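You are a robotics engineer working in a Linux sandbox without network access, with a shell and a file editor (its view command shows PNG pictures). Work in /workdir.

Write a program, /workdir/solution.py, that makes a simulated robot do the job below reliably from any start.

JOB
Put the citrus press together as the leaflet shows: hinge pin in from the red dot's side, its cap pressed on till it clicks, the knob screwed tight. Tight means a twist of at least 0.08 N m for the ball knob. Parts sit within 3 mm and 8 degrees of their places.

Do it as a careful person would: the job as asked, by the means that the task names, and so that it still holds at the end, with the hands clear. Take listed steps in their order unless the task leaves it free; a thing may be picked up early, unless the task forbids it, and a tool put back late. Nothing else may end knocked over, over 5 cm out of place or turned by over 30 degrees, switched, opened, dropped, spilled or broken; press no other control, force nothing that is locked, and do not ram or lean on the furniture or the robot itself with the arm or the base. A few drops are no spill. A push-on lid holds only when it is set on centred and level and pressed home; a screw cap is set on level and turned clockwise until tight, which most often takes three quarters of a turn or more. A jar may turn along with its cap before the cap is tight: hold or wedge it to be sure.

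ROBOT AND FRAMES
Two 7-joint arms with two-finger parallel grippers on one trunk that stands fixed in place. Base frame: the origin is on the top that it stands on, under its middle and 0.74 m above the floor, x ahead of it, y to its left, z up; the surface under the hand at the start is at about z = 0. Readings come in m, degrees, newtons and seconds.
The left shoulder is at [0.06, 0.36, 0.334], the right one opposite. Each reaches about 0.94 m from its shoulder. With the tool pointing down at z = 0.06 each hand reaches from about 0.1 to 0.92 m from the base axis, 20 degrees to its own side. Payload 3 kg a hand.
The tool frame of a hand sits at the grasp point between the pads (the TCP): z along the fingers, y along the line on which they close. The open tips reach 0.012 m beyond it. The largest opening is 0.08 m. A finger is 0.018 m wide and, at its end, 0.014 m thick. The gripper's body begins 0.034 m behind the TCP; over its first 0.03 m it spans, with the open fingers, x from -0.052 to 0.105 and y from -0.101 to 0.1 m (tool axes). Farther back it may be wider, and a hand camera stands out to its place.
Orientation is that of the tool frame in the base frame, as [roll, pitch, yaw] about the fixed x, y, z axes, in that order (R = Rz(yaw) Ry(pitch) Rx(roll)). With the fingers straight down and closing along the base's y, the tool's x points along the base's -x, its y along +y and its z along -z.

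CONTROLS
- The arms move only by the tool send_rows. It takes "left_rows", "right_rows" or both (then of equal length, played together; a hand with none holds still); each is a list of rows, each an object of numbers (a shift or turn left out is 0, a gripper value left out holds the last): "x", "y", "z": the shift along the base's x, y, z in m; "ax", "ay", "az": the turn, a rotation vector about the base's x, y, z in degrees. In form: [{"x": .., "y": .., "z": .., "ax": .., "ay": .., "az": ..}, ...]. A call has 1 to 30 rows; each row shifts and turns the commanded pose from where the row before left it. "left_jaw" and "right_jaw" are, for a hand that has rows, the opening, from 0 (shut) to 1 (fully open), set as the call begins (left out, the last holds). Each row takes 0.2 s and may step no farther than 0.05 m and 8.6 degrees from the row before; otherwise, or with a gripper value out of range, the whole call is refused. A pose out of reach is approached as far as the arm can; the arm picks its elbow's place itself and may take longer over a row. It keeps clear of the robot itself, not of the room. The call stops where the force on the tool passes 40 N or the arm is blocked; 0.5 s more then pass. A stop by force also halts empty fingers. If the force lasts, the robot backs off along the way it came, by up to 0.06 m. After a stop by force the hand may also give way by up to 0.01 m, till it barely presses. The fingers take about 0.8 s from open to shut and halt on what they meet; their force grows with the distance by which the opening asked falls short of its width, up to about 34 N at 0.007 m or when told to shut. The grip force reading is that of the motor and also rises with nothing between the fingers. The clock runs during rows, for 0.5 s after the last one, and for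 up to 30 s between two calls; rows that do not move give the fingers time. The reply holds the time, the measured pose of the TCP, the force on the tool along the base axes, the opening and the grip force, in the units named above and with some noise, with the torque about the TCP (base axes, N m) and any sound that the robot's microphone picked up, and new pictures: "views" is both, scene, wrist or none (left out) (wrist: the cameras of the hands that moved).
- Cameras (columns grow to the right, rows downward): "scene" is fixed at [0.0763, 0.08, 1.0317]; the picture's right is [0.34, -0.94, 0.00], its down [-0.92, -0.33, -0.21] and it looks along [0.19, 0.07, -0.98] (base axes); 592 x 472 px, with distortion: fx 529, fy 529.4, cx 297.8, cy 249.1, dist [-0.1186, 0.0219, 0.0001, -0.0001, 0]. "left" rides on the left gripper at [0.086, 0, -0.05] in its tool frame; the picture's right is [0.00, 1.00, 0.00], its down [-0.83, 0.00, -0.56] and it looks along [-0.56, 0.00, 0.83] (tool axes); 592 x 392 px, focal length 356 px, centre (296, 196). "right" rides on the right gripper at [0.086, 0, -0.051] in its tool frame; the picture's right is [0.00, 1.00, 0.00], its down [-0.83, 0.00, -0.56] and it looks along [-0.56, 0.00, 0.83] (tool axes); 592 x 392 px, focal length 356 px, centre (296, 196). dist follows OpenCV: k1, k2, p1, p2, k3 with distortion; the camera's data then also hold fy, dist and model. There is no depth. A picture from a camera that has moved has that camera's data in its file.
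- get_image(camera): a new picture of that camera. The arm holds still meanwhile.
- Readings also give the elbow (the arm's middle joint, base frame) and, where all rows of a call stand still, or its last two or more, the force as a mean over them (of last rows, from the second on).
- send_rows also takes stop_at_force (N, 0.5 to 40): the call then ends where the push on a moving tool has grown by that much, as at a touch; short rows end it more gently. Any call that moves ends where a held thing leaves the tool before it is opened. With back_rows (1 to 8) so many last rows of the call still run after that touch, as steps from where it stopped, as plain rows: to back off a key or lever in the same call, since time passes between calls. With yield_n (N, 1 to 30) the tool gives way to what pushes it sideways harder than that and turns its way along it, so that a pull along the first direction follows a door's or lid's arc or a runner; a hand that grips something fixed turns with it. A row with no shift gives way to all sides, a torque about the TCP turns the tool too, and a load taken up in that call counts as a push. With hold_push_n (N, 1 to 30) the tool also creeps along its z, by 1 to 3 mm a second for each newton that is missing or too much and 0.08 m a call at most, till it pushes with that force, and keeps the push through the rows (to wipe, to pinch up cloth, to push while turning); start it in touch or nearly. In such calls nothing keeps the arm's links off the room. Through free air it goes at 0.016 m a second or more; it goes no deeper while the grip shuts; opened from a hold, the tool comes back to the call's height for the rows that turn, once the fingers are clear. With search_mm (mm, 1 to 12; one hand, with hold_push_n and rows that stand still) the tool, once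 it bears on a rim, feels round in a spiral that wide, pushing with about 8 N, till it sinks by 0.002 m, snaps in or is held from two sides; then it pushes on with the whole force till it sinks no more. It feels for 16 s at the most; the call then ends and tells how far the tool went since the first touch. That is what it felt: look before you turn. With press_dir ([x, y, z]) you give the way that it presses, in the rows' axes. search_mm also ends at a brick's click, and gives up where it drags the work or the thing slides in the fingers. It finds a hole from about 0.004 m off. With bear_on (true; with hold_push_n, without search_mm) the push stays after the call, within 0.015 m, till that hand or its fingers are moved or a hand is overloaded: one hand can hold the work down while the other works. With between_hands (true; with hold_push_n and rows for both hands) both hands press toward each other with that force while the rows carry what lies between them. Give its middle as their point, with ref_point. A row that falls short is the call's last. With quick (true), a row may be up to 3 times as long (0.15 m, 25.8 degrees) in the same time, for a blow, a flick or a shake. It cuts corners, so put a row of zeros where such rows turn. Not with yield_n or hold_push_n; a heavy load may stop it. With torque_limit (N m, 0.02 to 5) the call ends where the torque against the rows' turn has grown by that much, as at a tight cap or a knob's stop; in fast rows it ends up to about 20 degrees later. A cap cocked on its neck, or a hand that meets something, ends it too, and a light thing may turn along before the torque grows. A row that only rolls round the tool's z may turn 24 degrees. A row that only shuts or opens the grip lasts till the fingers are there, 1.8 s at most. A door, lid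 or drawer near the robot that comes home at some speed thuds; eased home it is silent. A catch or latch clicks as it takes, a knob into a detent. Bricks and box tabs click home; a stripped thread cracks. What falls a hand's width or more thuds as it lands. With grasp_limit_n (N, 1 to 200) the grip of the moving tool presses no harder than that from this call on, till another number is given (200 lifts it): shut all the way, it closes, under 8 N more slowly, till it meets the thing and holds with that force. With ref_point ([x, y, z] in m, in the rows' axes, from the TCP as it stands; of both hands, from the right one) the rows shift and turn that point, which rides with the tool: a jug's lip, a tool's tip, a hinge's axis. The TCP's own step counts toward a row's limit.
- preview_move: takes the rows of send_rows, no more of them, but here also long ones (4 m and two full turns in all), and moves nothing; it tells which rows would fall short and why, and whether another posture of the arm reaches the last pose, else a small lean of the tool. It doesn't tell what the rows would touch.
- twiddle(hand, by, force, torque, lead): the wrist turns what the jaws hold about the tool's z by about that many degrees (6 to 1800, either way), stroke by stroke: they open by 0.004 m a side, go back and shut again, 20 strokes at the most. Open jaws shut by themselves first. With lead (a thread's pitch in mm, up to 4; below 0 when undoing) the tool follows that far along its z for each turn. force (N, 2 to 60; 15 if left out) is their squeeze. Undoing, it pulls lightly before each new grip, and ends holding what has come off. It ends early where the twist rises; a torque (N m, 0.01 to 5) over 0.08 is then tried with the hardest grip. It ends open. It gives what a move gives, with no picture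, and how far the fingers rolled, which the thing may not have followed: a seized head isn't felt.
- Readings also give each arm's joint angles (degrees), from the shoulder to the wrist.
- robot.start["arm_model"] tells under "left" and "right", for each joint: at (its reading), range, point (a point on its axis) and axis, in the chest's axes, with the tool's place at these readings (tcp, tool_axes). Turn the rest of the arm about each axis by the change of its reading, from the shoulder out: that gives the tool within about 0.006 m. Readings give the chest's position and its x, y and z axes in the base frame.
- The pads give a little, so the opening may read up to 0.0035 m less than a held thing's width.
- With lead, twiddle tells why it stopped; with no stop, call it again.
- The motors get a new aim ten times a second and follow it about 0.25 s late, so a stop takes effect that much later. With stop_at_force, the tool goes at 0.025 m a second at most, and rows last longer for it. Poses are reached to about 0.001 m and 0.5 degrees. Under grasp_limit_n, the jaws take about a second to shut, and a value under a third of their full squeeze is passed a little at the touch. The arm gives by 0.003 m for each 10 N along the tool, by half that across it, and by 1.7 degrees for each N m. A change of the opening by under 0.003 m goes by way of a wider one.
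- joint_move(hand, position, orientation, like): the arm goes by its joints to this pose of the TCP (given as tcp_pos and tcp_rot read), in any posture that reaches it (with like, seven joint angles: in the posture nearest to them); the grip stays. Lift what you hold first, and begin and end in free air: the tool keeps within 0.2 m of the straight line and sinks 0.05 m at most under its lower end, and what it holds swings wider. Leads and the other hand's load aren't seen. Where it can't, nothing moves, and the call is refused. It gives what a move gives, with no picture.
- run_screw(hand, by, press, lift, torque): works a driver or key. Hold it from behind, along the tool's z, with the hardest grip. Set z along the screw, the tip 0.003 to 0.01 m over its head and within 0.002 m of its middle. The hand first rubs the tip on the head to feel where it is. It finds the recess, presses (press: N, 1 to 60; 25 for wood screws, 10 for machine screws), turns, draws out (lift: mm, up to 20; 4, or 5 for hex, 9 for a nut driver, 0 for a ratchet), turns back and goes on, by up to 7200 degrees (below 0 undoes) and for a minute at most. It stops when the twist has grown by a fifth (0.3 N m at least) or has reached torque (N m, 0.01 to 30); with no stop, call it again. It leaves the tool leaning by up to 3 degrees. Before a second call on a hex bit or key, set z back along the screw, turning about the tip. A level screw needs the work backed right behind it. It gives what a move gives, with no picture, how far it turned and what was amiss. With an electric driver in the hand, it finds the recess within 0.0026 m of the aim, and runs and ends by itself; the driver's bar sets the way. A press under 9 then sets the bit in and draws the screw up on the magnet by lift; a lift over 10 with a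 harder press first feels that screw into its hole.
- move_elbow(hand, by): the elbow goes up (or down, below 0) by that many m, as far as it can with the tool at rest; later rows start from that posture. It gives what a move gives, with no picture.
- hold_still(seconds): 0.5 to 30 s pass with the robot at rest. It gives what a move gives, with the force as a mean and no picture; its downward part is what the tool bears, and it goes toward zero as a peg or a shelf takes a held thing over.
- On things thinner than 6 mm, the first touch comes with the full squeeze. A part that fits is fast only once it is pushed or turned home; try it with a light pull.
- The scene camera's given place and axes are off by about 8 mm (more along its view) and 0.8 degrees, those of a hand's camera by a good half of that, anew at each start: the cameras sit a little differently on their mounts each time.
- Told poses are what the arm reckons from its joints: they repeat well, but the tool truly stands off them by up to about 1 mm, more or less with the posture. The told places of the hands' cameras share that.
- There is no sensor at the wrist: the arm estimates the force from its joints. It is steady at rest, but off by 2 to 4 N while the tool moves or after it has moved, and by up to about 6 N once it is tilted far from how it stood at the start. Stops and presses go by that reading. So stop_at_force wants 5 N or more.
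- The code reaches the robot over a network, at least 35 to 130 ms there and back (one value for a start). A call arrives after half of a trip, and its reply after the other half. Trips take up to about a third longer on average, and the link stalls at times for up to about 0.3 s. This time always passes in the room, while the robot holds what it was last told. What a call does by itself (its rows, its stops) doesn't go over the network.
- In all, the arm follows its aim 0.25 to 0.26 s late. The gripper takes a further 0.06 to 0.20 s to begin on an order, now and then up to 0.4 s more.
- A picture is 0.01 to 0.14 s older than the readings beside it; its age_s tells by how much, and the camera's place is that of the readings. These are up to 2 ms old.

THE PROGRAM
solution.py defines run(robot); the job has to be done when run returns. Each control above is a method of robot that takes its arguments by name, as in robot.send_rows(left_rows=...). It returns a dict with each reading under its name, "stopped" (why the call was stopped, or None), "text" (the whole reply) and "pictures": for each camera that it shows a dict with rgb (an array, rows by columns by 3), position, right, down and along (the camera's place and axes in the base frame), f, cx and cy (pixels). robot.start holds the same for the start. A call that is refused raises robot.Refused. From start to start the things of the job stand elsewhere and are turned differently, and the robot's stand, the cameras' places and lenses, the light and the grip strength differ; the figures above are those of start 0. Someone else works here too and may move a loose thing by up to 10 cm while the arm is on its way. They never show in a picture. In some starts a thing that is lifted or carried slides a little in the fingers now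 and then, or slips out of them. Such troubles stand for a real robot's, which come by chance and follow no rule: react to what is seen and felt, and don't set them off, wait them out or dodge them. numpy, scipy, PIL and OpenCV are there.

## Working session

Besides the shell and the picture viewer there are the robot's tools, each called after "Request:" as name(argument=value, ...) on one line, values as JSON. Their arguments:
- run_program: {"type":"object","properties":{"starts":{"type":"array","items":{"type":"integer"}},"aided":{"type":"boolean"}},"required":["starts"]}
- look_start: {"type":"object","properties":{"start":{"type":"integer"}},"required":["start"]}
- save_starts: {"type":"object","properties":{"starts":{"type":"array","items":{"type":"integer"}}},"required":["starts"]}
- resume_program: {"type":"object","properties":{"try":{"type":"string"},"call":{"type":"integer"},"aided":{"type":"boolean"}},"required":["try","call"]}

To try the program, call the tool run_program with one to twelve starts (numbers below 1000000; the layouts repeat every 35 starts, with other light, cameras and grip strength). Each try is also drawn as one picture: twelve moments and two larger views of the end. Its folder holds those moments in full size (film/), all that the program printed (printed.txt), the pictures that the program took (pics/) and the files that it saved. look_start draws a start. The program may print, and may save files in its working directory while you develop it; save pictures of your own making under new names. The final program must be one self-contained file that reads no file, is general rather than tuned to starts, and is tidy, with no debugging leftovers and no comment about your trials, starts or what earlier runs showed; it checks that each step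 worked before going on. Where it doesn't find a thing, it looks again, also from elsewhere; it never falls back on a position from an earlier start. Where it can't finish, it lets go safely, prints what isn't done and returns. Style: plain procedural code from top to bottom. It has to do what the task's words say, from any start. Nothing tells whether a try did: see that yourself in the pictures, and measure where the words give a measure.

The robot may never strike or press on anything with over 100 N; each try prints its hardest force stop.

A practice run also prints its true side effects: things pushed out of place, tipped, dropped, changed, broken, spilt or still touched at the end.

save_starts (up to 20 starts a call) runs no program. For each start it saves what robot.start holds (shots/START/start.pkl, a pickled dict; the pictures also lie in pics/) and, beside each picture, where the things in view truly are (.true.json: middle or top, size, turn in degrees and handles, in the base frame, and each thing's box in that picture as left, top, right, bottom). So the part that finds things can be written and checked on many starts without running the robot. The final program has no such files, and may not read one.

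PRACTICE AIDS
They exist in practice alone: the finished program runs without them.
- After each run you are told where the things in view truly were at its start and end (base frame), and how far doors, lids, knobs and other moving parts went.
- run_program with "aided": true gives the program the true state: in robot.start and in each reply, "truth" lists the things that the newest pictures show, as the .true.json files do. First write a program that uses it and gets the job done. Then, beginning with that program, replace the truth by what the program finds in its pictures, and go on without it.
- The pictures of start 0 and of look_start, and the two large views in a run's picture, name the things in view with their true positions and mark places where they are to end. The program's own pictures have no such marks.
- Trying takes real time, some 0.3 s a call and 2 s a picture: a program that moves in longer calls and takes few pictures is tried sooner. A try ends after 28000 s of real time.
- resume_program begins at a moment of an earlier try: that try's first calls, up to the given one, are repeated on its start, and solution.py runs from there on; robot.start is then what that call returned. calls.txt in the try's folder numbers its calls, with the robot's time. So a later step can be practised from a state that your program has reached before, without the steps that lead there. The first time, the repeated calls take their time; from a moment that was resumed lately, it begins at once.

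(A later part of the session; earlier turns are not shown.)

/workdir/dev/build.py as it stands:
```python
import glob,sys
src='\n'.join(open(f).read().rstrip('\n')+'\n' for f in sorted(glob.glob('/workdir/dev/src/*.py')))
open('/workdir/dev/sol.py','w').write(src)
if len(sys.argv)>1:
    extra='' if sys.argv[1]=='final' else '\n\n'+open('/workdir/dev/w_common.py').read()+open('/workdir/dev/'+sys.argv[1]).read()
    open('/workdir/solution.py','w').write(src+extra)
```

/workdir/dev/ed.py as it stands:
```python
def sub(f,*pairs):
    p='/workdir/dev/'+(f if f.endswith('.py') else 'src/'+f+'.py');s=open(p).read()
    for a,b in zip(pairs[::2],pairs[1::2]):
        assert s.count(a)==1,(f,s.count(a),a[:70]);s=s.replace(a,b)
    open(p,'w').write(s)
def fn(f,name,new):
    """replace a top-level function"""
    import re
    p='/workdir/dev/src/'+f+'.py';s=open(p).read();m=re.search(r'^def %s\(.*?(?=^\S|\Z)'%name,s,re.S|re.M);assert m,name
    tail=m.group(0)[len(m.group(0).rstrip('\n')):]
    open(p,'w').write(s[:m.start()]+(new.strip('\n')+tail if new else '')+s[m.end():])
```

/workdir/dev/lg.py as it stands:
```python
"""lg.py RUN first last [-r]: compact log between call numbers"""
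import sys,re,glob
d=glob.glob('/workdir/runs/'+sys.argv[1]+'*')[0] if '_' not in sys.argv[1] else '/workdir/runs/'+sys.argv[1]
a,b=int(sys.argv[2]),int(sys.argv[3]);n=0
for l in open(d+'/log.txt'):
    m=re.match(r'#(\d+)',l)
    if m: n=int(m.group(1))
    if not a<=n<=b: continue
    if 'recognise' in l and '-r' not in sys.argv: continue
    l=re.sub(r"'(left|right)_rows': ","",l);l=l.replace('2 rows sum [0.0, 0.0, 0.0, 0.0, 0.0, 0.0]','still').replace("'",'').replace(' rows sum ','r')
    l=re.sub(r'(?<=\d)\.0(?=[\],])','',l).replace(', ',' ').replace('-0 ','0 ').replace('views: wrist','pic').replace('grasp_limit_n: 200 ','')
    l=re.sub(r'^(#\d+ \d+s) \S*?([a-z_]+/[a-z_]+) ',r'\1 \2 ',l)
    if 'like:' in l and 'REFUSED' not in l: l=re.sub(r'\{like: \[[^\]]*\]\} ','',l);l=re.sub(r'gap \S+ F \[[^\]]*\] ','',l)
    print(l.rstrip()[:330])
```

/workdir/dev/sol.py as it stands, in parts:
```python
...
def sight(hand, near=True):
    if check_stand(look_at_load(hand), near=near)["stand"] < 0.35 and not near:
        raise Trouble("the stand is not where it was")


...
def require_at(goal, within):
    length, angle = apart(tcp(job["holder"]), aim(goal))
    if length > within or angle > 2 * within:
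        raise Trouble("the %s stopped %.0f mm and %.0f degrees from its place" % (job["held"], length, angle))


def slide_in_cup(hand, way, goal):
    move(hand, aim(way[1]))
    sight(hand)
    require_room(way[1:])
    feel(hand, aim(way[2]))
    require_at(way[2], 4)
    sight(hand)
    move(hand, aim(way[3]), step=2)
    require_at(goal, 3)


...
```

```bash
cd /workdir/dev && python3 lg.py 048_start41 265 353 | cut -c1-260 | grep -v "swing/hop\|swing/glide" | head -80
```

```text
#267 549s look_down/look l {still pic} -> [321.2 119.9 410.8] gap 50.6 F [-4 1.9 0.9]
  >> plan_slide [lever pin cap knob] None cpu 4
  >> plan_next lever right mounts=True cost=3.0 tilt=0 cpu 0
#275 570s fetch/jaws r {still right_jaw: 0.45} -> [397.7 255.8 168.4] gap 36.3 F [0.4 -1.8 1.5]
#276 571s fetch/look r {still pic} -> [397.8 255.8 168.5] gap 36.3 F [0.6 -1.6 1.5]
   FIT0 locate {lever: [0.38 0.47 0 0 0 0.07] slack: [0 0 -0.03 -0.01 0 -0]} {lever: 0.7 points: 188.2}
#277 572s fetch/move r {3r[16.3 -2 -65 0 0 0]} -> [413.9 254.1 103.9] gap 36.3 F [0.3 -0.3 0.6]
#278 573s fetch/look r {still pic} -> [413.8 253.1 103.6] gap 36.3 F [0.3 -0.5 1]
   FIT1 locate {lever: [0.16 -0.06 0 0 0 0.02] slack: [0 0 0.08 -0.01 -0.01 -0]} {lever: 0.68 points: 191.02}
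#279 575s fetch/move r {2r[0 -0.3 -30.2 0 0 0.1]} -> [414.2 253.7 72.9] gap 36.3 F [1.9 -1.2 -0.4]
#280 577s fetch/feel r {10r[0 0 -24.8 0 0 0] stop_at_force: 10} -> [414.2 253.5 48.2] gap 36.3 F [-2.2 -0.4 2]
#281 579s fetch/jaws r {still right_jaw: 0.0} -> [414.2 253.5 48.3] gap 15.8 F [-1.8 -0.3 2.1]
#282 580s fetch/move r {3r[-0.1 0 10.1 0.1 0 0]} -> [413.9 253.1 58] gap 15.8 F [0.4 -0.7 -0.8]
#283 581s fetch/move r {2r[0.1 0.1 45.1 0 0 0]} -> [413.8 252.8 103.5] gap 15.8 F [0.6 -1.4 -2.7]
#284 582s look_at_load/look r {still pic} -> [413.9 253 103.5] gap 15.8 F [0.6 -1.1 -2.9]
   FIT2 check_grip {lever: [0.07 -0.01 -0.02 0.02 -0.04 -0.02]} {lever: 0.57 points: 101.74}
   FIT3 check_grip {lever: [0.13 -0.03 -0.14 0.07 -0.11 0.01]} {lever: 0.55 points: 99.73}
   FIT4 check_grip {lever: [0.12 -0.04 -0.13 0.06 -0.1 0.01]} {lever: 0.55 points: 99.06}
#287 587s glide/hop r -> [381.4 266.5 254.5] J [38 31 27 93 -3 52 -118]
#289 590s glide/hop r -> [341.9 210.6 292.4] J [20 20 46 107 -10 53 -143]
#291 593s glide/hop r -> [300.3 145.6 285.1] J [2 9 65 121 -16 54 -168]
#293 595s look_at_load/look r {still pic} -> [243.5 131.4 253.4] gap 15.8 F [2.2 1.3 -2.4]
   FIT5 check_grip {lever: [0.1 -0.01 -0.03 0.03 -0.08 0.01]} {lever: 0.54 points: 97.82}
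   FIT6 check_grip {lever: [0.51 -0.02 -0.78 0.03 -0.06 0.14]} {lever: 0.58 points: 104.45}
   FIT7 check_grip {lever: [0.51 -0.02 -0.77 0.03 -0.05 0.14]} {lever: 0.58 points: 104.47}
   FIT8 check_stand {stand: [0.29 -0.76 0 0 0 -0.21] funnel: [-0.39 -0.15 -0.01 0.01 -0.02 -0.09] reamer: [0.11 -0.16 0.01 0 0 -0]} {stand: 0.77 cup: 0 funnel: 0.89 reamer: 0.6 points: 526.66}
#294 596s mount/move r {1r[0 -0.8 -20.1 0.1 -0.1 -0.3]} -> [243.1 130.7 233.6] gap 15.8 F [-0.4 -0.4 -1.8]
#295 597s look_at_load/look r {still pic} -> [243.3 130.6 233.1] gap 15.8 F [0.1 -0.4 -1.7]
   FIT9 check_grip {lever: [0.02 -0.01 -0.08 0.02 0.02 -0]} {lever: 0.52 points: 94.66}
   FIT10 check_grip {lever: [0.43 -0.01 -0.79 -0.02 0.04 0.12]} {lever: 0.57 points: 103.15}
   FIT11 check_grip {lever: [0.43 -0.01 -0.79 -0.02 0.04 0.12]} {lever: 0.57 points: 103.31}
   FIT12 check_stand {stand: [-0.07 -0.06 0 0 0 -0.04] funnel: [-0.43 -0.22 -0.02 0.01 -0.02 -0.16] reamer: [0.13 -0.16 0 0.01 0 -0]} {stand: 0.77 cup: 0 funnel: 0.89 reamer: 0.66 points: 556.83}
#296 599s line_up/move r {3r[0 -0.2 -61.5 -0.1 0 -0.1]} -> [243 130.4 172.1] gap 15.8 F [0.6 1 -1.3]
#297 600s look_at_load/look r {still pic} -> [243 130.4 171.4] gap 15.8 F [0.4 1 -1.6]
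   FIT13 check_grip {lever: [0.05 0 -0.05 0 0.07 0]} {lever: 0.63 points: 112.41}
   FIT14 check_grip {lever: [0.38 0 -0.59 -0.03 0.08 0.12]} {lever: 0.68 points: 122.97}
   FIT15 check_grip {lever: [0.38 0 -0.59 -0.03 0.08 0.12]} {lever: 0.68 points: 123.01}
   FIT16 check_stand {stand: [0.11 0.12 0 0 0 0.02] funnel: [-0.42 -0.03 0 0 0 0.17] reamer: [0.14 -0.14 0 0 -0.01 0]} {stand: 0.77 cup: 0 funnel: 0.78 reamer: 0.89 points: 467.14}
#298 606s lower_lever/move r {19r[0.4 0.1 -6.7 -0.1 0 0]} -> [243 130.7 165.9] gap 15.8 F [-0.6 -0.1 -1]
#299 608s lower_lever/feel r {7r[0.2 0 -10.5 0 0 0.1] stop_at_force: 10} -> [243.6 129.9 154.7] gap 15.8 F [-0.8 -0.1 -0.9]
#300 608s look_at_load/look r {still pic} -> [243.6 129.9 154.8] gap 15.8 F [-1 -0.1 -0.6]
   FIT17 check_grip {lever: [-0.06 -0.01 0.02 0 -0.13 -0.07]} {lever: 0.65 points: 95.93}
   FIT18 check_grip {lever: [-0.36 0.01 -1.4 0.01 -4.28 0.21]} {lever: 0.79 points: 98.52}
   FIT19 check_grip {lever: [-0.35 0.01 -1.41 0.01 -4.29 0.21]} {lever: 0.79 points: 98.48}
   FIT20 check_stand {stand: [-0.01 0.03 0 0 0 -0.02] funnel: [-0.4 -0.1 0.01 0.01 -0.01 0.53]} {stand: 0.76 cup: 0 funnel: 0.56 reamer: 0 points: 437.13}
#301 611s let_go/jaws r {still right_jaw: 0.36} -> [243.7 129.9 154.8] gap 28.8 F [-0.8 -0.5 1.5]
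#302 613s back_out/move r {9r[-0.2 0.9 98.7 0 0.2 0.4]} -> [244.2 130.9 252.9] gap 28.8 F [1.4 -1.9 1.4]
#303 614s mount/look r {still pic} -> [244.1 131 252.8] gap 28.8 F [1.2 -1.6 1.8]
   FIT21 check_stand {stand: [-0.14 -0.22 0 0 0 0.12] funnel: [-0.38 -0.11 -0.01 0.03 -0.02 -0.2] reamer: [0.15 0.05 0 0 0 -0] lever: [0.31 -0.02 -0.01 0.07 0 0.18]} {stand: 0.81 cup: 0 funnel: 0.87 reamer: 0.62 lever: 0.69 points: 683.02}
#306 620s look_from/look r {still pic} -> [315.9 92.8 214.7] gap 28.8 F [-0.8 -0.6 -1.3]
   FIT22 check_stand {stand: [-0.65 0.4 0 0 0 -0.16] cup: [-0.06 -0.39 0 0 0 0] funnel: [-0.48 -0.04 -0.01 0 -0.09 0.16] reamer: [0.04 -0.23 0 -0.01 0 0] lever: [0.6 -0.55 -0.01 0.08 -0.11 0.2]} {stand: 0.75 cup: 0.88 funnel: 0.92 reamer: 0.55 lever: 0.63 poin
   FIT23 find_askew {stand: [0.18 -0.14 0 0 0 0] lever: [0.6 -0.31 -0.03 -0.08 -0.02 0.34]} {stand: 0.78 lever: 0.66 points: 1014.8}
   FIT24 find_askew {stand: [0.18 -0.14 0 0 0 0] lever: [0.6 -0.32 -0.03 -0.08 -0.02 0.33]} {stand: 0.78 lever: 0.66 points: 1012.56}
   FIT25 find_askew {stand: [0.15 -0.13 0 0 0 0.01] lever: [0.48 3.03 0 -0.01 -0.06 0.23]} {stand: 0.77 lever: 0.5 points: 915.51}
   FIT26 find_askew {stand: [0.18 -0.14 0 0 0 -0.01] lever: [0.66 -0.32 -0.05 -0.11 -0.04 0.39]} {stand: 0.77 lever: 0.66 points: 1008.88}
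   FIT27 find_askew {stand: [0.17 -0.14 0 0 0 -0.01] lever: [0.35 -0.21 0.01 -0.05 1.08 0.18]} {stand: 0.78 lever: 0.65 points: 994.36}
  >> inspect lever True [[0.6 -0.3 -0] [-0.1 0 0.3]] cpu 5
== advance pin checkpoint 306
#309 631s look_down/look r {still pic} -> [320.6 120 410.1] gap 28.8 F [1.3 -0.8 0.1]
  >> plan_slide [pin cap knob] None cpu 1
  >> plan_next pin left mounts=True cost=4.8 tilt=15 cpu 1
#317 651s fetch/jaws l {still left_jaw: 0.375} -> [335.7 -113.4 100.1] gap 29.6 F [-4 -0.4 0.9]
#318 652s fetch/look l {still pic} -> [335.7 -113.4 100.1] gap 29.6 F [-3.7 -0.2 1]
   FIT28 locate {pin: [0.44 1.06 0 0 0 -1.75]} {pin: 0.46 points: 47.78}
#319 653s fetch/move l {1r[-0.2 -9.9 -18.9 0 0 -1.8]} -> [336.2 -124.1 80.9] gap 29.6 F [-4 1.9 -0.2]
#320 654s fetch/look l {still pic} -> [336.2 -123.8 81] gap 29.6 F [-4.1 2.1 -1]
   FIT29 locate {pin: [0.19 -0.9 0 0 0 2.82] slack: [0 0 -0.01 0 0 -0]} {pin: 0.59 points: 71.14}
#321 655s fetch/move l {2r[0.2 -0.1 -29.9 0 0 2.8]} -> [336.1 -123.8 51.3] gap 29.6 F [-3.3 0.5 -1.3]
#322 658s fetch/feel l {10r[-0.1 0 -25.1 0 0 0] stop_at_force: 10} -> [335.7 -123.6 26.6] gap 29.6 F [-4.8 1.3 -0.5]
#323 659s fetch/jaws l {still left_jaw: 0.0} -> [335.7 -123.6 26.6] gap 14.7 F [-4.4 0.9 0]
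#324 660s fetch/move l {2r[0 -0.1 9.9 0 0 0.1]} -> [335.7 -124 36.2] gap 14.7 F [-3.1 1.2 -1.2]
#325 661s fetch/move l {2r[0.1 0 45 0 0 0]} -> [335.9 -123.9 80.9] gap 14.7 F [-3.7 1.7 -0.4]
#326 662s look_at_load/look l {still pic} -> [335.9 -123.8 81] gap 14.7 F [-2.9 2 -1]
   FIT30 check_grip {pin: [-0.02 0.02 -0.11 -0.03 -0.04 0.09]} {pin: 0.44 points: 70.81}
   FIT31 check_grip {pin: [-1.14 0.02 0.6 -0.09 -0.13 0.52]} {pin: 0.54 points: 82.75}
   FIT32 check_grip {pin: [-1.14 0.02 0.6 -0.09 -0.12 0.52]} {pin: 0.54 points: 83.68}
#330 668s look_at_load/look l {still pic} -> [257 142.7 238.9] gap 14.7 F [-2.9 0.1 -2]
   FIT33 check_grip {pin: [0.03 0 -0.05 -0.01 0.14 0.04]} {pin: 0.64 points: 99.31}
   FIT34 check_grip {pin: [1.2 -0.02 -0.78 0 0.51 0.09]} {pin: 0.68 points: 110.42}
   FIT35 check_grip {pin: [1.2 -0.02 -0.78 0 0.48 0.09]} {pin: 0.68 points: 110.31}
```

```bash
cd /workdir/dev && python3 - <<'E'
from ed import *
sub('j_steps','''    sight(hand)
    require_at(way[2], 3.5)
''','''    sight(hand)
    require_at(goal, 3.8)
''')
E
python3 build.py w_full.py && cp -r src /tmp/src_049
```

```text
(no output)
```

Request:
run_program(starts=[46,47,49,50,51,52,53,54,55,56,57,58])

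```text
start 46: the program ran to its end; ended at 954 s after 397 calls; force stops 1, the hardest at 40 N; side effects: none; picture: runs/049_start46/film.png
truly, at the start (base frame, m): green press stand middle [0.26, 0.158, 0.08], turned 73.0 degrees; juice cup middle [0.197, 0.327, 0.031], turned 157.0 degrees; juice funnel middle [0.333, 0.393, 0.016], turned -40.0 degrees; reamer cone middle [0.257, -0.118, 0.018], turned 124.0 degrees; press lever middle [0.36, 0.285, 0.031], turned -90.0 degrees; hinge pin middle [0.378, -0.049, 0.02], turned -54.0 degrees; pin cap middle [0.356, -0.002, 0.02], turned 92.0 degrees; ball knob middle [0.193, -0.024, 0.015], turned 40.0 degrees; citrus press leaflet middle [0.601, 0.224, 0.133], turned -98.0 degrees; pin rest middle [0.37, -0.033, 0.01], turned -65.0 degrees
truly, at the end (base frame, m): green press stand middle [0.26, 0.158, 0.08], turned 73.0 degrees; juice funnel middle [0.271, 0.141, 0.098], turned -107.0 degrees; reamer cone middle [0.276, 0.153, 0.121], turned 62.0 degrees; press lever middle [0.294, 0.147, 0.137], turned 73.0 degrees; hinge pin middle [0.21, 0.175, 0.149], turned -17.0 degrees; pin cap middle [0.203, 0.151, 0.149], turned 146.0 degrees; ball knob middle [0.373, 0.122, 0.171], turned 117.0 degrees
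#301 ~fingers missed the cap.
#397 The citrus press is put together.
#397 real 1789 s, cpu 172 s

start 47: the program ran to its end; ended at 995 s after 402 calls; force stops 0; side effects: none; picture: runs/049_start47/film.png
truly, at the start (base frame, m): green press stand middle [0.213, 0.081, 0.08], turned 154.0 degrees; juice cup middle [0.281, 0.397, 0.031], turned -148.0 degrees; juice funnel middle [0.43, 0.365, 0.016], turned -171.0 degrees; reamer cone middle [0.413, 0.087, 0.018], turned -56.0 degrees; press lever middle [0.329, 0.252, 0.031], turned -94.0 degrees; hinge pin middle [0.433, -0.069, 0.02], turned -74.0 degrees; pin cap middle [0.428, -0.017, 0.02], turned 72.0 degrees; ball knob middle [0.304, -0.052, 0.015], turned 48.0 degrees; citrus press leaflet middle [0.617, 0.183, 0.133], turned -92.0 degrees; pin rest middle [0.431, -0.051, 0.01], turned -85.0 degrees; salt mill leaflet middle [0.624, -0.41, 0.133], turned -90.0 degrees
truly, at the end (base frame, m): green press stand middle [0.332, 0.111, 0.08], turned 94.0 degrees; juice funnel middle [0.349, 0.098, 0.098], turned -86.0 degrees; reamer cone middle [0.347, 0.111, 0.121], turned -18.0 degrees; press lever middle [0.368, 0.11, 0.137], turned 92.0 degrees; hinge pin middle [0.28, 0.109, 0.149], turned 96.0 degrees; pin cap middle [0.281, 0.083, 0.149], turned 6.0 degrees; ball knob middle [0.451, 0.113, 0.171], turned 71.0 degrees
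#402 The citrus press is put together.
#402 real 1831 s, cpu 196 s

start 49: the program ran to its end; ended at 968 s after 416 calls; force stops 0; side effects: none; picture: runs/049_start49/film.png
truly, at the start (base frame, m): green press stand middle [0.335, 0.184, 0.08], turned -77.0 degrees; juice cup middle [0.199, 0.332, 0.031], turned 72.0 degrees; juice funnel middle [0.353, 0.334, 0.016], turned 19.0 degrees; reamer cone middle [0.453, 0.052, 0.018], turned 166.0 degrees; press lever middle [0.171, 0.157, 0.031], turned 166.0 degrees; hinge pin middle [0.349, -0.084, 0.02], turned -58.0 degrees; pin cap middle [0.331, -0.035, 0.02], turned 88.0 degrees; ball knob middle [0.339, -0.194, 0.015], turned -15.0 degrees; citrus press leaflet middle [0.624, 0.14, 0.133], turned -90.0 degrees; pin rest middle [0.343, -0.067, 0.01], turned -69.0 degrees; hexagon drive nut middle [0.41, -0.25, 0.007], turned -80.0 degrees
truly, at the end (base frame, m): green press stand middle [0.335, 0.124, 0.08], turned -48.0 degrees; juice cup middle [0.323, 0.113, 0.043], turned 90.0 degrees; juice funnel middle [0.315, 0.123, 0.098], turned 132.0 degrees; reamer cone middle [0.324, 0.114, 0.121], turned -10.0 degrees; press lever middle [0.309, 0.099, 0.137], turned -47.0 degrees; hinge pin middle [0.375, 0.157, 0.149], turned 42.0 degrees; pin cap middle [0.358, 0.176, 0.149], turned 42.0 degrees; ball knob middle [0.248, 0.043, 0.171], turned -13.0 degrees; mill spindle middle [0.455, -0.516, 0.027], turned -90.0 degrees
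#380 ~knob is not where it was.
#416 The citrus press is put together.
#416 real 1864 s, cpu 162 s

start 50: the program ran to its end; ended at 1054 s after 471 calls; force stops 0; side effects: none; picture: runs/049_start50/film.png
truly, at the start (base frame, m): green press stand middle [0.395, 0.112, 0.08], turned 80.0 degrees; juice cup middle [0.153, 0.187, 0.031], turned -124.0 degrees; juice funnel middle [0.43, 0.349, 0.016], turned -135.0 degrees; reamer cone middle [0.279, -0.139, 0.018], turned 100.0 degrees; press lever middle [0.36, 0.235, 0.031], turned -90.0 degrees; hinge pin middle [0.386, -0.054, 0.02], turned -111.0 degrees; pin cap middle [0.413, -0.01, 0.02], turned 35.0 degrees; ball knob middle [0.166, 0.086, 0.015], turned -19.0 degrees; citrus press leaflet middle [0.618, 0.104, 0.133], turned -93.0 degrees; pin rest middle [0.395, -0.039, 0.01], turned -122.0 degrees; hexagon drive nut middle [0.41, -0.25, 0.007], turned -80.0 degrees
truly, at the end (base frame, m): green press stand middle [0.352, 0.109, 0.08], turned 81.0 degrees; juice cup middle [0.368, 0.106, 0.043], turned -158.0 degrees; juice funnel middle [0.366, 0.093, 0.098], turned -99.0 degrees; reamer cone middle [0.368, 0.107, 0.121], turned 179.0 degrees; press lever middle [0.387, 0.102, 0.137], turned 80.0 degrees; hinge pin middle [0.301, 0.119, 0.149], turned -9.0 degrees; pin cap middle [0.296, 0.094, 0.149], turned -12.0 degrees; ball knob middle [0.469, 0.088, 0.171], turned -89.0 degrees; mill spindle middle [0.455, -0.516, 0.027], turned -90.0 degrees
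#308 ~cap left the fingers.
#471 The citrus press is put together.
#471 real 1909 s, cpu 183 s

start 51: the program ran to its end; ended at 1017 s after 459 calls; force stops 0; side effects: none; picture: runs/049_start51/film.png
truly, at the start (base frame, m): green press stand middle [0.372, 0.09, 0.08], turned -83.0 degrees; juice cup middle [0.351, 0.209, 0.031], turned -82.0 degrees; juice funnel middle [0.342, 0.336, 0.016], turned -143.0 degrees; reamer cone middle [0.395, -0.109, 0.018], turned -7.0 degrees; press lever middle [0.151, 0.108, 0.031], turned 3.0 degrees; hinge pin middle [0.263, -0.104, 0.02], turned -100.0 degrees; pin cap middle [0.282, -0.055, 0.02], turned 46.0 degrees; ball knob middle [0.105, -0.07, 0.015], turned 1.0 degrees; citrus press leaflet middle [0.577, 0.147, 0.133], turned -92.0 degrees; hexagon drive nut middle [0.36, -0.25, 0.007], turned -80.0 degrees; pin rest middle [0.27, -0.087, 0.01], turned -111.0 degrees
truly, at the end (base frame, m): green press stand middle [0.372, 0.09, 0.08], turned -82.0 degrees; juice cup middle [0.356, 0.088, 0.043], turned 108.0 degrees; juice funnel middle [0.354, 0.102, 0.098], turned 97.0 degrees; reamer cone middle [0.356, 0.089, 0.121], turned 29.0 degrees; press lever middle [0.336, 0.086, 0.137], turned -83.0 degrees; hinge pin middle [0.424, 0.095, 0.149], turned 6.0 degrees; pin cap middle [0.42, 0.121, 0.149], turned 6.0 degrees; ball knob middle [0.254, 0.076, 0.171], turned 50.0 degrees; salt mill leaflet middle [0.574, -0.46, 0.133], turned -90.0 degrees; mill spindle middle [0.405, -0.516, 0.027], turned -90.0 degrees
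#326 Trying again, since joint_move was refused: it found no way there; nothing moved.
#458 The citrus press is put together.
#458 real 1832 s, cpu 177 s

start 52: the program ran to its end; ended at 880 s after 366 calls; force stops 0; side effects: none; picture: runs/049_start52/film.png
truly, at the start (base frame, m): green press stand middle [0.414, 0.156, 0.08], turned -76.0 degrees; juice cup middle [0.32, 0.377, 0.031], turned -115.0 degrees; juice funnel middle [0.439, 0.343, 0.016], turned -167.0 degrees; reamer cone middle [0.451, -0.011, 0.018], turned 14.0 degrees; press lever middle [0.159, 0.118, 0.031], turned -149.0 degrees; hinge pin middle [0.294, -0.045, 0.02], turned -85.0 degrees; pin cap middle [0.3, 0.007, 0.02], turned 61.0 degrees; ball knob middle [0.493, -0.135, 0.015], turned 56.0 degrees; citrus press leaflet middle [0.629, 0.183, 0.133], turned -90.0 degrees; pin rest middle [0.296, -0.027, 0.01], turned -96.0 degrees; hexagon drive nut middle [0.41, -0.2, 0.007], turned -80.0 degrees; guide bush middle [0.32, -0.2, 0.009], turned -90.0 degrees; brass band middle [0.43, -0.285, 0.004], turned -90.0 degrees
truly, at the end (base frame, m): green press stand middle [0.414, 0.156, 0.08], turned -76.0 degrees; juice cup middle [0.399, 0.152, 0.043], turned 44.0 degrees; juice funnel middle [0.396, 0.166, 0.098], turned 104.0 degrees; reamer cone middle [0.399, 0.152, 0.121], turned 14.0 degrees; press lever middle [0.379, 0.148, 0.137], turned -76.0 degrees; hinge pin middle [0.465, 0.167, 0.149], turned 6.0 degrees; pin cap middle [0.459, 0.192, 0.149], turned 14.0 degrees; ball knob middle [0.299, 0.128, 0.171], turned 41.0 degrees
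#366 The citrus press is put together.
#366 real 1647 s, cpu 158 s

start 53: the program ran to its end; ended at 926 s after 391 calls; force stops 0; side effects: none; picture: runs/049_start53/film.png
truly, at the start (base frame, m): green press stand middle [0.43, 0.117, 0.08], turned -173.0 degrees; juice cup middle [0.312, 0.229, 0.031], turned 146.0 degrees; juice funnel middle [0.336, 0.348, 0.016], turned -151.0 degrees; reamer cone middle [0.219, -0.158, 0.018], turned -101.0 degrees; press lever middle [0.203, 0.126, 0.031], turned 171.0 degrees; hinge pin middle [0.297, 0.009, 0.02], turned -85.0 degrees; pin cap middle [0.303, 0.06, 0.02], turned 61.0 degrees; ball knob middle [0.412, -0.044, 0.015], turned -120.0 degrees; citrus press leaflet middle [0.625, 0.198, 0.133], turned -87.0 degrees; pin rest middle [0.299, 0.027, 0.01], turned -96.0 degrees
truly, at the end (base frame, m): green press stand middle [0.43, 0.116, 0.08], turned -173.0 degrees; juice cup middle [0.428, 0.132, 0.043], turned -170.0 degrees; juice funnel middle [0.441, 0.134, 0.098], turned 7.0 degrees; reamer cone middle [0.428, 0.132, 0.121], turned 145.0 degrees; press lever middle [0.426, 0.153, 0.137], turned -173.0 degrees; hinge pin middle [0.434, 0.065, 0.149], turned -83.0 degrees; pin cap middle [0.459, 0.068, 0.149], turned -83.0 degrees; ball knob middle [0.416, 0.235, 0.171], turned -172.0 degrees; mill spindle middle [0.455, -0.516, 0.027], turned -90.0 degrees
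#391 The citrus press is put together.
#391 real 1717 s, cpu 179 s

start 54: the program ran to its end; ended at 1532 s after 727 calls; force stops 0; side effects: none; picture: runs/049_start54/film.png
truly, at the start (base frame, m): green press stand middle [0.413, 0.368, 0.08], turned -71.0 degrees; juice cup middle [0.265, 0.395, 0.031], turned -93.0 degrees; juice funnel middle [0.423, 0.601, 0.016], turned 179.0 degrees; reamer cone middle [0.462, 0.142, 0.018], turned 34.0 degrees; press lever middle [0.239, 0.569, 0.031], turned 140.0 degrees; hinge pin middle [0.355, 0.132, 0.02], turned -70.0 degrees; pin cap middle [0.347, 0.183, 0.02], turned 76.0 degrees; ball knob middle [0.265, 0.171, 0.015], turned 13.0 degrees; hexagon drive nut middle [0.41, 0.0, 0.007], turned -80.0 degrees; brass band middle [0.43, -0.085, 0.004], turned -90.0 degrees; guide bush middle [0.32, 0.0, 0.009], turned -90.0 degrees; burr ring middle [0.335, -0.08, 0.014], turned -55.0 degrees; salt mill leaflet middle [0.624, -0.21, 0.133], turned -90.0 degrees; pin rest middle [0.352, 0.15, 0.01], turned -81.0 degrees; citrus press leaflet middle [0.63, 0.33, 0.133], turned -90.0 degrees; mill spindle middle [0.455, -0.266, 0.027], turned -90.0 degrees
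truly, at the end (base frame, m): green press stand middle [0.413, 0.34, 0.08], turned 169.0 degrees; juice cup middle [0.416, 0.355, 0.043], turned 143.0 degrees; juice funnel middle [0.428, 0.353, 0.098], turned -11.0 degrees; reamer cone middle [0.416, 0.356, 0.121], turned -78.0 degrees; press lever middle [0.226, 0.527, 0.031], turned 120.0 degrees; hinge pin middle [0.355, 0.132, 0.02], turned -70.0 degrees; pin cap middle [0.347, 0.183, 0.02], turned 76.0 degrees; ball knob middle [0.265, 0.171, 0.015], turned 13.0 degrees
#240 ~lever is not where it was.
#254 ~fingers met something over the lever.
#725 Giving up, since a step failed too often.
#727 Not done: lever, pin, cap, knob.
#727 real 2266 s, cpu 350 s

start 55: the program ran to its end; ended at 940 s after 410 calls; force stops 0; side effects: none; picture: runs/049_start55/film.png
truly, at the start (base frame, m): green press stand middle [0.412, 0.136, 0.08], turned -87.0 degrees; juice cup middle [0.212, 0.387, 0.031], turned -98.0 degrees; juice funnel middle [0.374, 0.372, 0.016], turned 122.0 degrees; reamer cone middle [0.236, 0.09, 0.018], turned 174.0 degrees; press lever middle [0.369, 0.261, 0.031], turned -88.0 degrees; hinge pin middle [0.386, -0.08, 0.02], turned -58.0 degrees; pin cap middle [0.367, -0.031, 0.02], turned 88.0 degrees; ball knob middle [0.288, -0.026, 0.015], turned 133.0 degrees; citrus press leaflet middle [0.61, 0.185, 0.133], turned -90.0 degrees; pin rest middle [0.379, -0.063, 0.01], turned -69.0 degrees; hexagon drive nut middle [0.41, -0.2, 0.007], turned -80.0 degrees; brass band middle [0.43, -0.285, 0.004], turned -90.0 degrees; guide bush middle [0.32, -0.2, 0.009], turned -90.0 degrees; salt mill leaflet middle [0.624, -0.41, 0.133], turned -90.0 degrees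; burr ring middle [0.335, -0.28, 0.014], turned -55.0 degrees
truly, at the end (base frame, m): green press stand middle [0.353, 0.106, 0.08], turned -88.0 degrees; juice funnel middle [0.336, 0.118, 0.098], turned 92.0 degrees; reamer cone middle [0.337, 0.105, 0.121], turned 141.0 degrees; press lever middle [0.317, 0.105, 0.137], turned -87.0 degrees; hinge pin middle [0.405, 0.107, 0.149], turned 2.0 degrees; pin cap middle [0.404, 0.132, 0.149], turned 2.0 degrees; ball knob middle [0.234, 0.101, 0.171], turned 96.0 degrees
#50 ~cup is not where it was.
#102 Trying again, since joint_move was refused: it found no way there; nothing moved.
#307 ~cap is not where it was.
#409 The citrus press is put together.
#409 real 1765 s, cpu 170 s

start 56: the program ran to its end; ended at 1038 s after 455 calls; force stops 0; side effects: none; picture: runs/049_start56/film.png
truly, at the start (base frame, m): green press stand middle [0.402, 0.121, 0.08], turned 3.0 degrees; juice cup middle [0.241, 0.189, 0.031], turned -15.0 degrees; juice funnel middle [0.302, 0.423, 0.016], turned 158.0 degrees; reamer cone middle [0.4, -0.079, 0.018], turned -146.0 degrees; press lever middle [0.293, 0.3, 0.031], turned -99.0 degrees; hinge pin middle [0.261, -0.051, 0.02], turned -83.0 degrees; pin cap middle [0.265, 0.001, 0.02], turned 63.0 degrees; ball knob middle [0.114, 0.184, 0.015], turned 156.0 degrees; citrus press leaflet middle [0.58, 0.149, 0.133], turned -90.0 degrees
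truly, at the end (base frame, m): green press stand middle [0.341, 0.12, 0.08], turned 61.0 degrees; juice cup middle [0.355, 0.112, 0.043], turned -2.0 degrees; juice funnel middle [0.349, 0.1, 0.098], turned -118.0 degrees; reamer cone middle [0.354, 0.112, 0.121], turned -44.0 degrees; press lever middle [0.374, 0.102, 0.137], turned 62.0 degrees; hinge pin middle [0.297, 0.146, 0.149], turned 142.0 degrees; pin cap middle [0.285, 0.124, 0.149], turned 151.0 degrees; ball knob middle [0.447, 0.063, 0.171], turned 96.0 degrees
#455 The citrus press is put together.
#455 real 1897 s, cpu 176 s

start 57: the program ran to its end; ended at 3146 s after 1611 calls; force stops 6, the hardest at 44 N; side effects: none; picture: runs/049_start57/film.png
truly, at the start (base frame, m): green press stand middle [0.431, 0.348, 0.08], turned -88.0 degrees; juice cup middle [0.212, 0.497, 0.031], turned 124.0 degrees; juice funnel middle [0.22, 0.595, 0.016], turned 175.0 degrees; reamer cone middle [0.298, 0.306, 0.018], turned 87.0 degrees; press lever middle [0.436, 0.519, 0.031], turned 175.0 degrees; hinge pin middle [0.426, 0.112, 0.02], turned -83.0 degrees; pin cap middle [0.429, 0.164, 0.02], turned 63.0 degrees; ball knob middle [0.256, 0.207, 0.015], turned -120.0 degrees; citrus press leaflet middle [0.626, 0.389, 0.133], turned -91.0 degrees; pin rest middle [0.427, 0.13, 0.01], turned -94.0 degrees; hexagon drive nut middle [0.41, 0.0, 0.007], turned -80.0 degrees; salt mill leaflet middle [0.624, -0.21, 0.133], turned -90.0 degrees; brass band middle [0.43, -0.085, 0.004], turned -90.0 degrees; guide bush middle [0.32, 0.0, 0.009], turned -90.0 degrees; burr ring middle [0.335, -0.08, 0.014], turned -55.0 degrees
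truly, at the end (base frame, m): green press stand middle [0.341, 0.149, 0.08], turned -58.0 degrees; juice cup middle [0.325, 0.134, 0.043], turned 71.0 degrees; juice funnel middle [0.321, 0.152, 0.098], turned 123.0 degrees; reamer cone middle [0.327, 0.141, 0.121], turned 86.0 degrees; press lever middle [0.311, 0.13, 0.137], turned -58.0 degrees; pin cap middle [0.373, 0.197, 0.149], turned 32.0 degrees
#51 ~cup is not where it was.
#239 ~lever stopped 6 mm and 0 degrees from its place.
#305 ~lever stopped 5 mm and 9 degrees from its place.
#327 ~lever stopped 11 mm and 0 degrees from its place.
#370 ~fingers met something over the lever.
#827 ~knob is not fast.
#907 Trying again, since joint_move was refused: it found no way there; nothing moved.
#996 ~right arm was stopped: stopped (right hand): the force on the tool passed its limit at 43 N (the readings are
#1047 ~left arm was stopped: stopped (left hand): the force on the tool passed its limit at 40 N (the readings are f
#1232 ~left arm was stopped: stopped (left hand): the force on the tool passed its limit at 44 N (the readings are f
#1341 ~knob cannot be found.
#1415 ~left arm was stopped: stopped (left hand): the force on the tool passed its limit at 40 N (the readings are f
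#1503 ~knob cannot be found.
#1609 Giving up, since a step failed too often.
#1610 Not done: knob.
#1610 real 4477 s, cpu 455 s

start 58: the program ran to its end; ended at 1073 s after 452 calls; force stops 0; side effects: none; picture: runs/049_start58/film.png
truly, at the start (base frame, m): green press stand middle [0.299, 0.091, 0.08], turned 100.0 degrees; juice cup middle [0.161, 0.069, 0.031], turned -12.0 degrees; juice funnel middle [0.357, 0.345, 0.016], turned 2.0 degrees; reamer cone middle [0.138, -0.039, 0.018], turned 41.0 degrees; press lever middle [0.286, 0.233, 0.031], turned 77.0 degrees; hinge pin middle [0.32, -0.086, 0.02], turned -51.0 degrees; pin cap middle [0.295, -0.04, 0.02], turned 95.0 degrees; ball knob middle [0.154, 0.23, 0.015], turned 75.0 degrees; citrus press leaflet middle [0.553, 0.145, 0.133], turned -88.0 degrees; pin rest middle [0.311, -0.07, 0.01], turned -62.0 degrees
truly, at the end (base frame, m): green press stand middle [0.359, 0.121, 0.08], turned -169.0 degrees; juice cup middle [0.357, 0.137, 0.043], turned 154.0 degrees; juice funnel middle [0.37, 0.139, 0.098], turned 11.0 degrees; reamer cone middle [0.356, 0.136, 0.121], turned 172.0 degrees; press lever middle [0.353, 0.156, 0.137], turned -169.0 degrees; hinge pin middle [0.367, 0.069, 0.149], turned -81.0 degrees; pin cap middle [0.393, 0.074, 0.149], turned -80.0 degrees; ball knob middle [0.338, 0.238, 0.171], turned 113.0 degrees; salt mill leaflet middle [0.574, -0.46, 0.133], turned -90.0 degrees; mill spindle middle [0.405, -0.516, 0.027], turned -90.0 degrees
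#388 ~right hand fell short.
#452 The citrus press is put together.
#452 real 1953 s, cpu 217 s
```

```bash
cd /workdir/dev && python3 lg.py 049_start54 228 330 | cut -c1-230 | grep -v "swing/hop\|swing/glide\|glide/hop" | head -90
```

```text
#233 510s look_down/look l {still pic} -> [481.5 339.2 410.2] gap 26.5 F [-0.1 2.4 0.9]
#235 516s look_down/look l {still pic} -> [319.8 568.4 410.1] gap 26.5 F [0.6 1.9 1.8]
  >> plan_slide [lever pin cap knob] None cpu 3
  >> plan_next lever left mounts=True cost=1.9 tilt=45 cpu 0
#237 523s fetch/jaws l {still left_jaw: 0.45} -> [279.7 618.4 154.9] gap 36.7 F [0.3 0.9 0.9]
#238 524s fetch/look l {still pic} -> [279.7 618.4 154.9] gap 36.7 F [0.4 1 0.8]
   FIT92 locate {lever: [-0.23 -0.14 0 0 0 -0.14]} {lever: 0.83 points: 232.39}
#239 526s fetch/move l {5r[-71.9 -86.5 -50 0 0 -0.2]} -> [208.2 530.7 105.3] gap 36.7 F [1.2 2.1 1.4]
#240 526s fetch/look l {still pic} -> [208.4 530.9 105.4] gap 36.7 F [0.6 1.9 1]
   FIT93 locate {lever: [6 -0.05 0 0 0 -1.87] slack: [0 0.01 0 0 0 -0]} {lever: 0.08 points: 18.37}
PRINT Trying again since the lever is not where it was.
#241 529s back_out/move l {10r[71.9 86.6 49.9 0 0 0.1]} -> [279.7 618 154.5] gap 36.7 F [-1 0.5 0.6]
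== advance lever checkpoint 241
#244 534s look_down/look l {still pic} -> [481.3 339.3 410.5] gap 36.7 F [0.5 1.4 1.2]
#247 541s look_down/look l {still pic} -> [320.2 567.9 410.3] gap 36.7 F [0.7 -0.2 0.5]
  >> plan_slide [lever pin cap knob] None cpu 3
  >> plan_next lever left mounts=True cost=3.5 tilt=45 cpu 0
#249 548s fetch/jaws l {still left_jaw: 0.45} -> [209.2 620.4 154.6] gap 36.7 F [-0.2 1.6 0.4]
#250 549s fetch/look l {still pic} -> [209.2 620.4 154.6] gap 36.7 F [-0.2 1.6 0.3]
   FIT94 locate {lever: [-1.28 0.75 0 0 0 0.12] slack: [0.04 0 -0.04 0 0 -0]} {lever: 0.76 points: 212.13}
#251 551s fetch/move l {5r[-75.6 -84.3 -49.8 0 0 0.1]} -> [132.9 536.4 104.5] gap 36.7 F [1.3 1.4 0.5]
#252 552s fetch/look l {still pic} -> [133.1 536.7 104.7] gap 36.7 F [1.3 0.9 0.4]
   FIT95 locate {lever: [0.4 0.23 0 0 0 0.02] slack: [-0.04 0 0.04 0 0 -0]} {lever: 0.85 points: 163.94}
#253 553s fetch/move l {2r[-0.4 0.2 -29.9 0 0 0.1]} -> [132.7 537.6 75.2] gap 36.7 F [0.3 1 1.1]
#254 556s fetch/feel l {10r[0 -0.2 -25.1 0 0 0] stop_at_force: 10} -> [134.3 538.5 52.8] gap 36.7 F [0.2 3.5 3.2] stopped in row 10 (left hand): the force on the tool changed by as much as was asked; the commanded pose now lies on
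PRINT Trying again since the fingers met something over the lever.
#255 560s back_out/move l {14r[74.4 82.6 102.1 -1 0.9 -0.5]} -> [207.3 619.3 154.8] gap 36.7 F [0.4 0.8 0.5]
== advance lever checkpoint 255
#259 567s look_down/look l {still pic} -> [481.5 339.6 410] gap 36.7 F [0.4 1.7 0]
#262 573s look_down/look l {still pic} -> [246.1 572.4 410.5] gap 36.7 F [0.9 0.6 -0.2]
  >> search lever 0.71 [164 573 0 138] cpu 4
#264 579s look_from/look l {still pic} -> [206.1 572.9 286.2] gap 36.7 F [0.4 0.5 2.8]
#267 585s look_from/look l {still pic} -> [49.9 676.7 235] gap 36.7 F [0.8 -0.9 -0.6]
#270 591s look_from/look l {still pic} -> [152.6 595.8 288.7] gap 36.7 F [-1.9 0.1 -0.4]
   FIT96 settle {lever: [0.07 0.14 -0.58 -0.3 0.08 0]} {lever: 0.78 points: 513.54}
   FIT97 settle {lever: [4.04 4.52 -0.57 -0.29 0.07 0.03]} {lever: 0.78 points: 511.68}
   FIT98 settle {lever: [-2.72 -0.41 15.38 14.32 16.11 -0.02]} {lever: 0.39 points: 278.94}
   FIT99 settle {lever: [1.2 3.83 15.41 14.43 16.19 0.01]} {lever: 0.4 points: 281.35}
   FIT100 settle {lever: [3.87 2.88 15.33 -12.11 -12.87 0.1]} {lever: 0.38 points: 269.0}
   FIT101 settle {lever: [-2.36 -3.75 12.4 -10.84 -14.59 -0.15]} {lever: 0.37 points: 256.79}
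  >> judge lever 0.72 [165 573 -1 138] lean 0.3 bottom -0.6 cpu 9
  >> study lever True from [164 573 0 138] cpu 9
== advance lever checkpoint 270
#273 606s look_down/look l {still pic} -> [481.6 339.7 409.8] gap 36.7 F [0.8 0.9 0.5]
  >> plan_slide [lever pin cap knob] None cpu 3
  >> plan_next lever left mounts=True cost=3.5 tilt=45 cpu 0
#277 616s fetch/jaws l {still left_jaw: 0.45} -> [209.2 620.6 154.9] gap 36.7 F [-0.3 1.2 -0.4]
#278 617s fetch/look l {still pic} -> [209.1 620.6 154.9] gap 36.7 F [-0.1 1.3 -0.5]
   FIT102 locate {lever: [-0.56 0.73 0 0 0 0.01] slack: [0.05 0 -0.05 0 0 -0]} {lever: 0.74 points: 207.27}
#279 619s fetch/move l {5r[-75.9 -84.2 -49.9 0 0 0]} -> [132.9 535.5 105.1] gap 36.7 F [0.6 2.2 0]
#280 620s fetch/look l {still pic} -> [133.2 535.8 105.3] gap 36.7 F [0.4 1.9 -0.2]
   FIT103 locate {lever: [0.25 -0.05 0 0 0 -0.02] slack: [-0.02 0 0.02 0 0 -0]} {lever: 0.75 points: 143.88}
#281 621s fetch/move l {2r[-0.2 0.5 -30.1 0 0 0.1]} -> [132.9 536.4 74.9] gap 36.7 F [0.6 1.5 1.5]
#282 623s fetch/feel l {10r[0 0.1 -25 0 0 0] stop_at_force: 10} -> [133.1 537 54.5] gap 36.7 F [0.8 0.8 2.7] stopped in row 7 (left hand): the force on the tool changed by as much as was asked; the commanded pose now lies on the r
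PRINT Trying again since the fingers met something over the lever.
#283 626s back_out/move l {14r[75.9 83.6 100.4 -0.3 0.1 -0.2]} -> [208.7 620.6 154.7] gap 36.7 F [0.3 1.5 0.1]
== advance lever checkpoint 283
#287 633s look_down/look l {still pic} -> [481.5 339.4 410.2] gap 36.7 F [1.8 2.4 1.2]
#290 638s look_down/look l {still pic} -> [246.8 572.4 410.8] gap 36.7 F [1.6 1 0.8]
  >> search lever 0.71 [165 573 0 138] cpu 3
#292 642s look_from/look l {still pic} -> [207.1 573.4 286.5] gap 36.7 F [0.2 1 1.3]
#295 648s look_from/look l {still pic} -> [50.2 676.9 235.5] gap 36.7 F [-0.1 -0.1 1]
#298 655s look_from/look l {still pic} -> [153 595.6 288.7] gap 36.7 F [-0.2 0.8 0.1]
   FIT104 settle {lever: [0.06 0.06 -0.65 -0.27 -0.08 0.03]} {lever: 0.78 points: 515.14}
   FIT105 settle {lever: [-3.07 -3.38 -0.61 -0.27 -0.07 0.04]} {lever: 0.78 points: 515.97}
   FIT106 settle {lever: [-3.64 -1.48 15.12 14.9 16.57 -0.06]} {lever: 0.4 points: 282.26}
   FIT107 settle {lever: [0.4 3.04 15.28 14.87 16.42 0]} {lever: 0.4 points: 282.03}
   FIT108 settle {lever: [2.97 2.84 15.12 -12.13 -12.94 1.12]} {lever: 0.39 points: 275.16}
   FIT109 settle {lever: [-2 -3.75 15.1 -12.03 -13.02 0.23]} {lever: 0.38 points: 268.24}
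  >> judge lever 0.72 [165 572 -1 138] lean 0.3 bottom -0.7 cpu 6
  >> study lever True from [165 573 0 138] cpu 6
== advance lever checkpoint 298
#301 665s look_down/look l {still pic} -> [481.3 339.3 410.1] gap 36.7 F [0.9 0.1 1.1]
  >> plan_rescue width 15.6 tool [-0.34 -0.37 -0.87] cpu 1
  >> plan_next lever left mounts=False cost=2.7 tilt=30 cpu 1
#304 670s fetch/jaws l {still left_jaw: 0.395} -> [195.3 605.2 126.3] gap 31.6 F [0.7 0.3 0.9]
#305 671s fetch/look l {still pic} -> [195.3 605.2 126.4] gap 31.6 F [0.8 -0.1 1]
   FIT110 locate {lever: [-0.3 0 0 0 0 0.35] slack: [-0.03 0 0.06 0 0 0]} {lever: 0.78 points: 243.04}
#306 672s fetch/move l {1r[-6.6 -7.5 -17.4 0.1 0 0.3]} -> [188.2 597.6 109.2] gap 31.6 F [-0.1 0.6 1.4]
#307 673s fetch/look l {still pic} -> [188.4 597.3 109] gap 31.6 F [0.2 0.6 1.7]
   FIT111 locate {lever: [0.3 -0.49 0 0 0 0.01] slack: [-0.13 0 0.23 0 0 0]} {lever: 0.74 points: 221.72}
#308 674s fetch/move l {2r[0.2 0.5 -30.4 0 0 0]} -> [188.8 598.4 78.5] gap 31.6 F [-1 0.9 1.8]
#309 676s fetch/feel l {10r[-0.1 -0.1 -25 0 0.1 -0.1] stop_at_force: 10} -> [188.6 597.8 53.6] gap 31.6 F [0.5 0.5 -0.3]
#310 678s fetch/jaws l {still left_jaw: 0.0} -> [188.6 597.8 53.6] gap 15.6 F [-0.1 0.5 1]
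#311 679s fetch/move l {3r[0 0.1 10 0 0 0]} -> [188.1 597.6 63.3] gap 15.6 F [-0.2 0.2 -1.9]
#312 680s fetch/move l {2r[0.1 0.2 45.1 0 0.1 0.1]} -> [188.6 597.6 108.7] gap 15.6 F [0.6 2.2 -1.7]
#313 681s look_at_load/look l {still pic} -> [188.5 597.8 108.4] gap 15.6 F [0.6 1.3 -1.3]
   FIT112 check_grip {lever: [-0.06 0.01 -0.11 -0.05 -0.16 0.1]} {lever: 0.34 points: 93.33}
   FIT113 check_grip {lever: [-1.43 -0.09 2.68 0.01 -1.75 -0.14]} {lever: 0.55 points: 148.63}
   FIT114 check_grip {lever: [-1.33 -0.09 2.67 0.01 -1.79 -0.14]} {lever: 0.54 points: 145.7}
```

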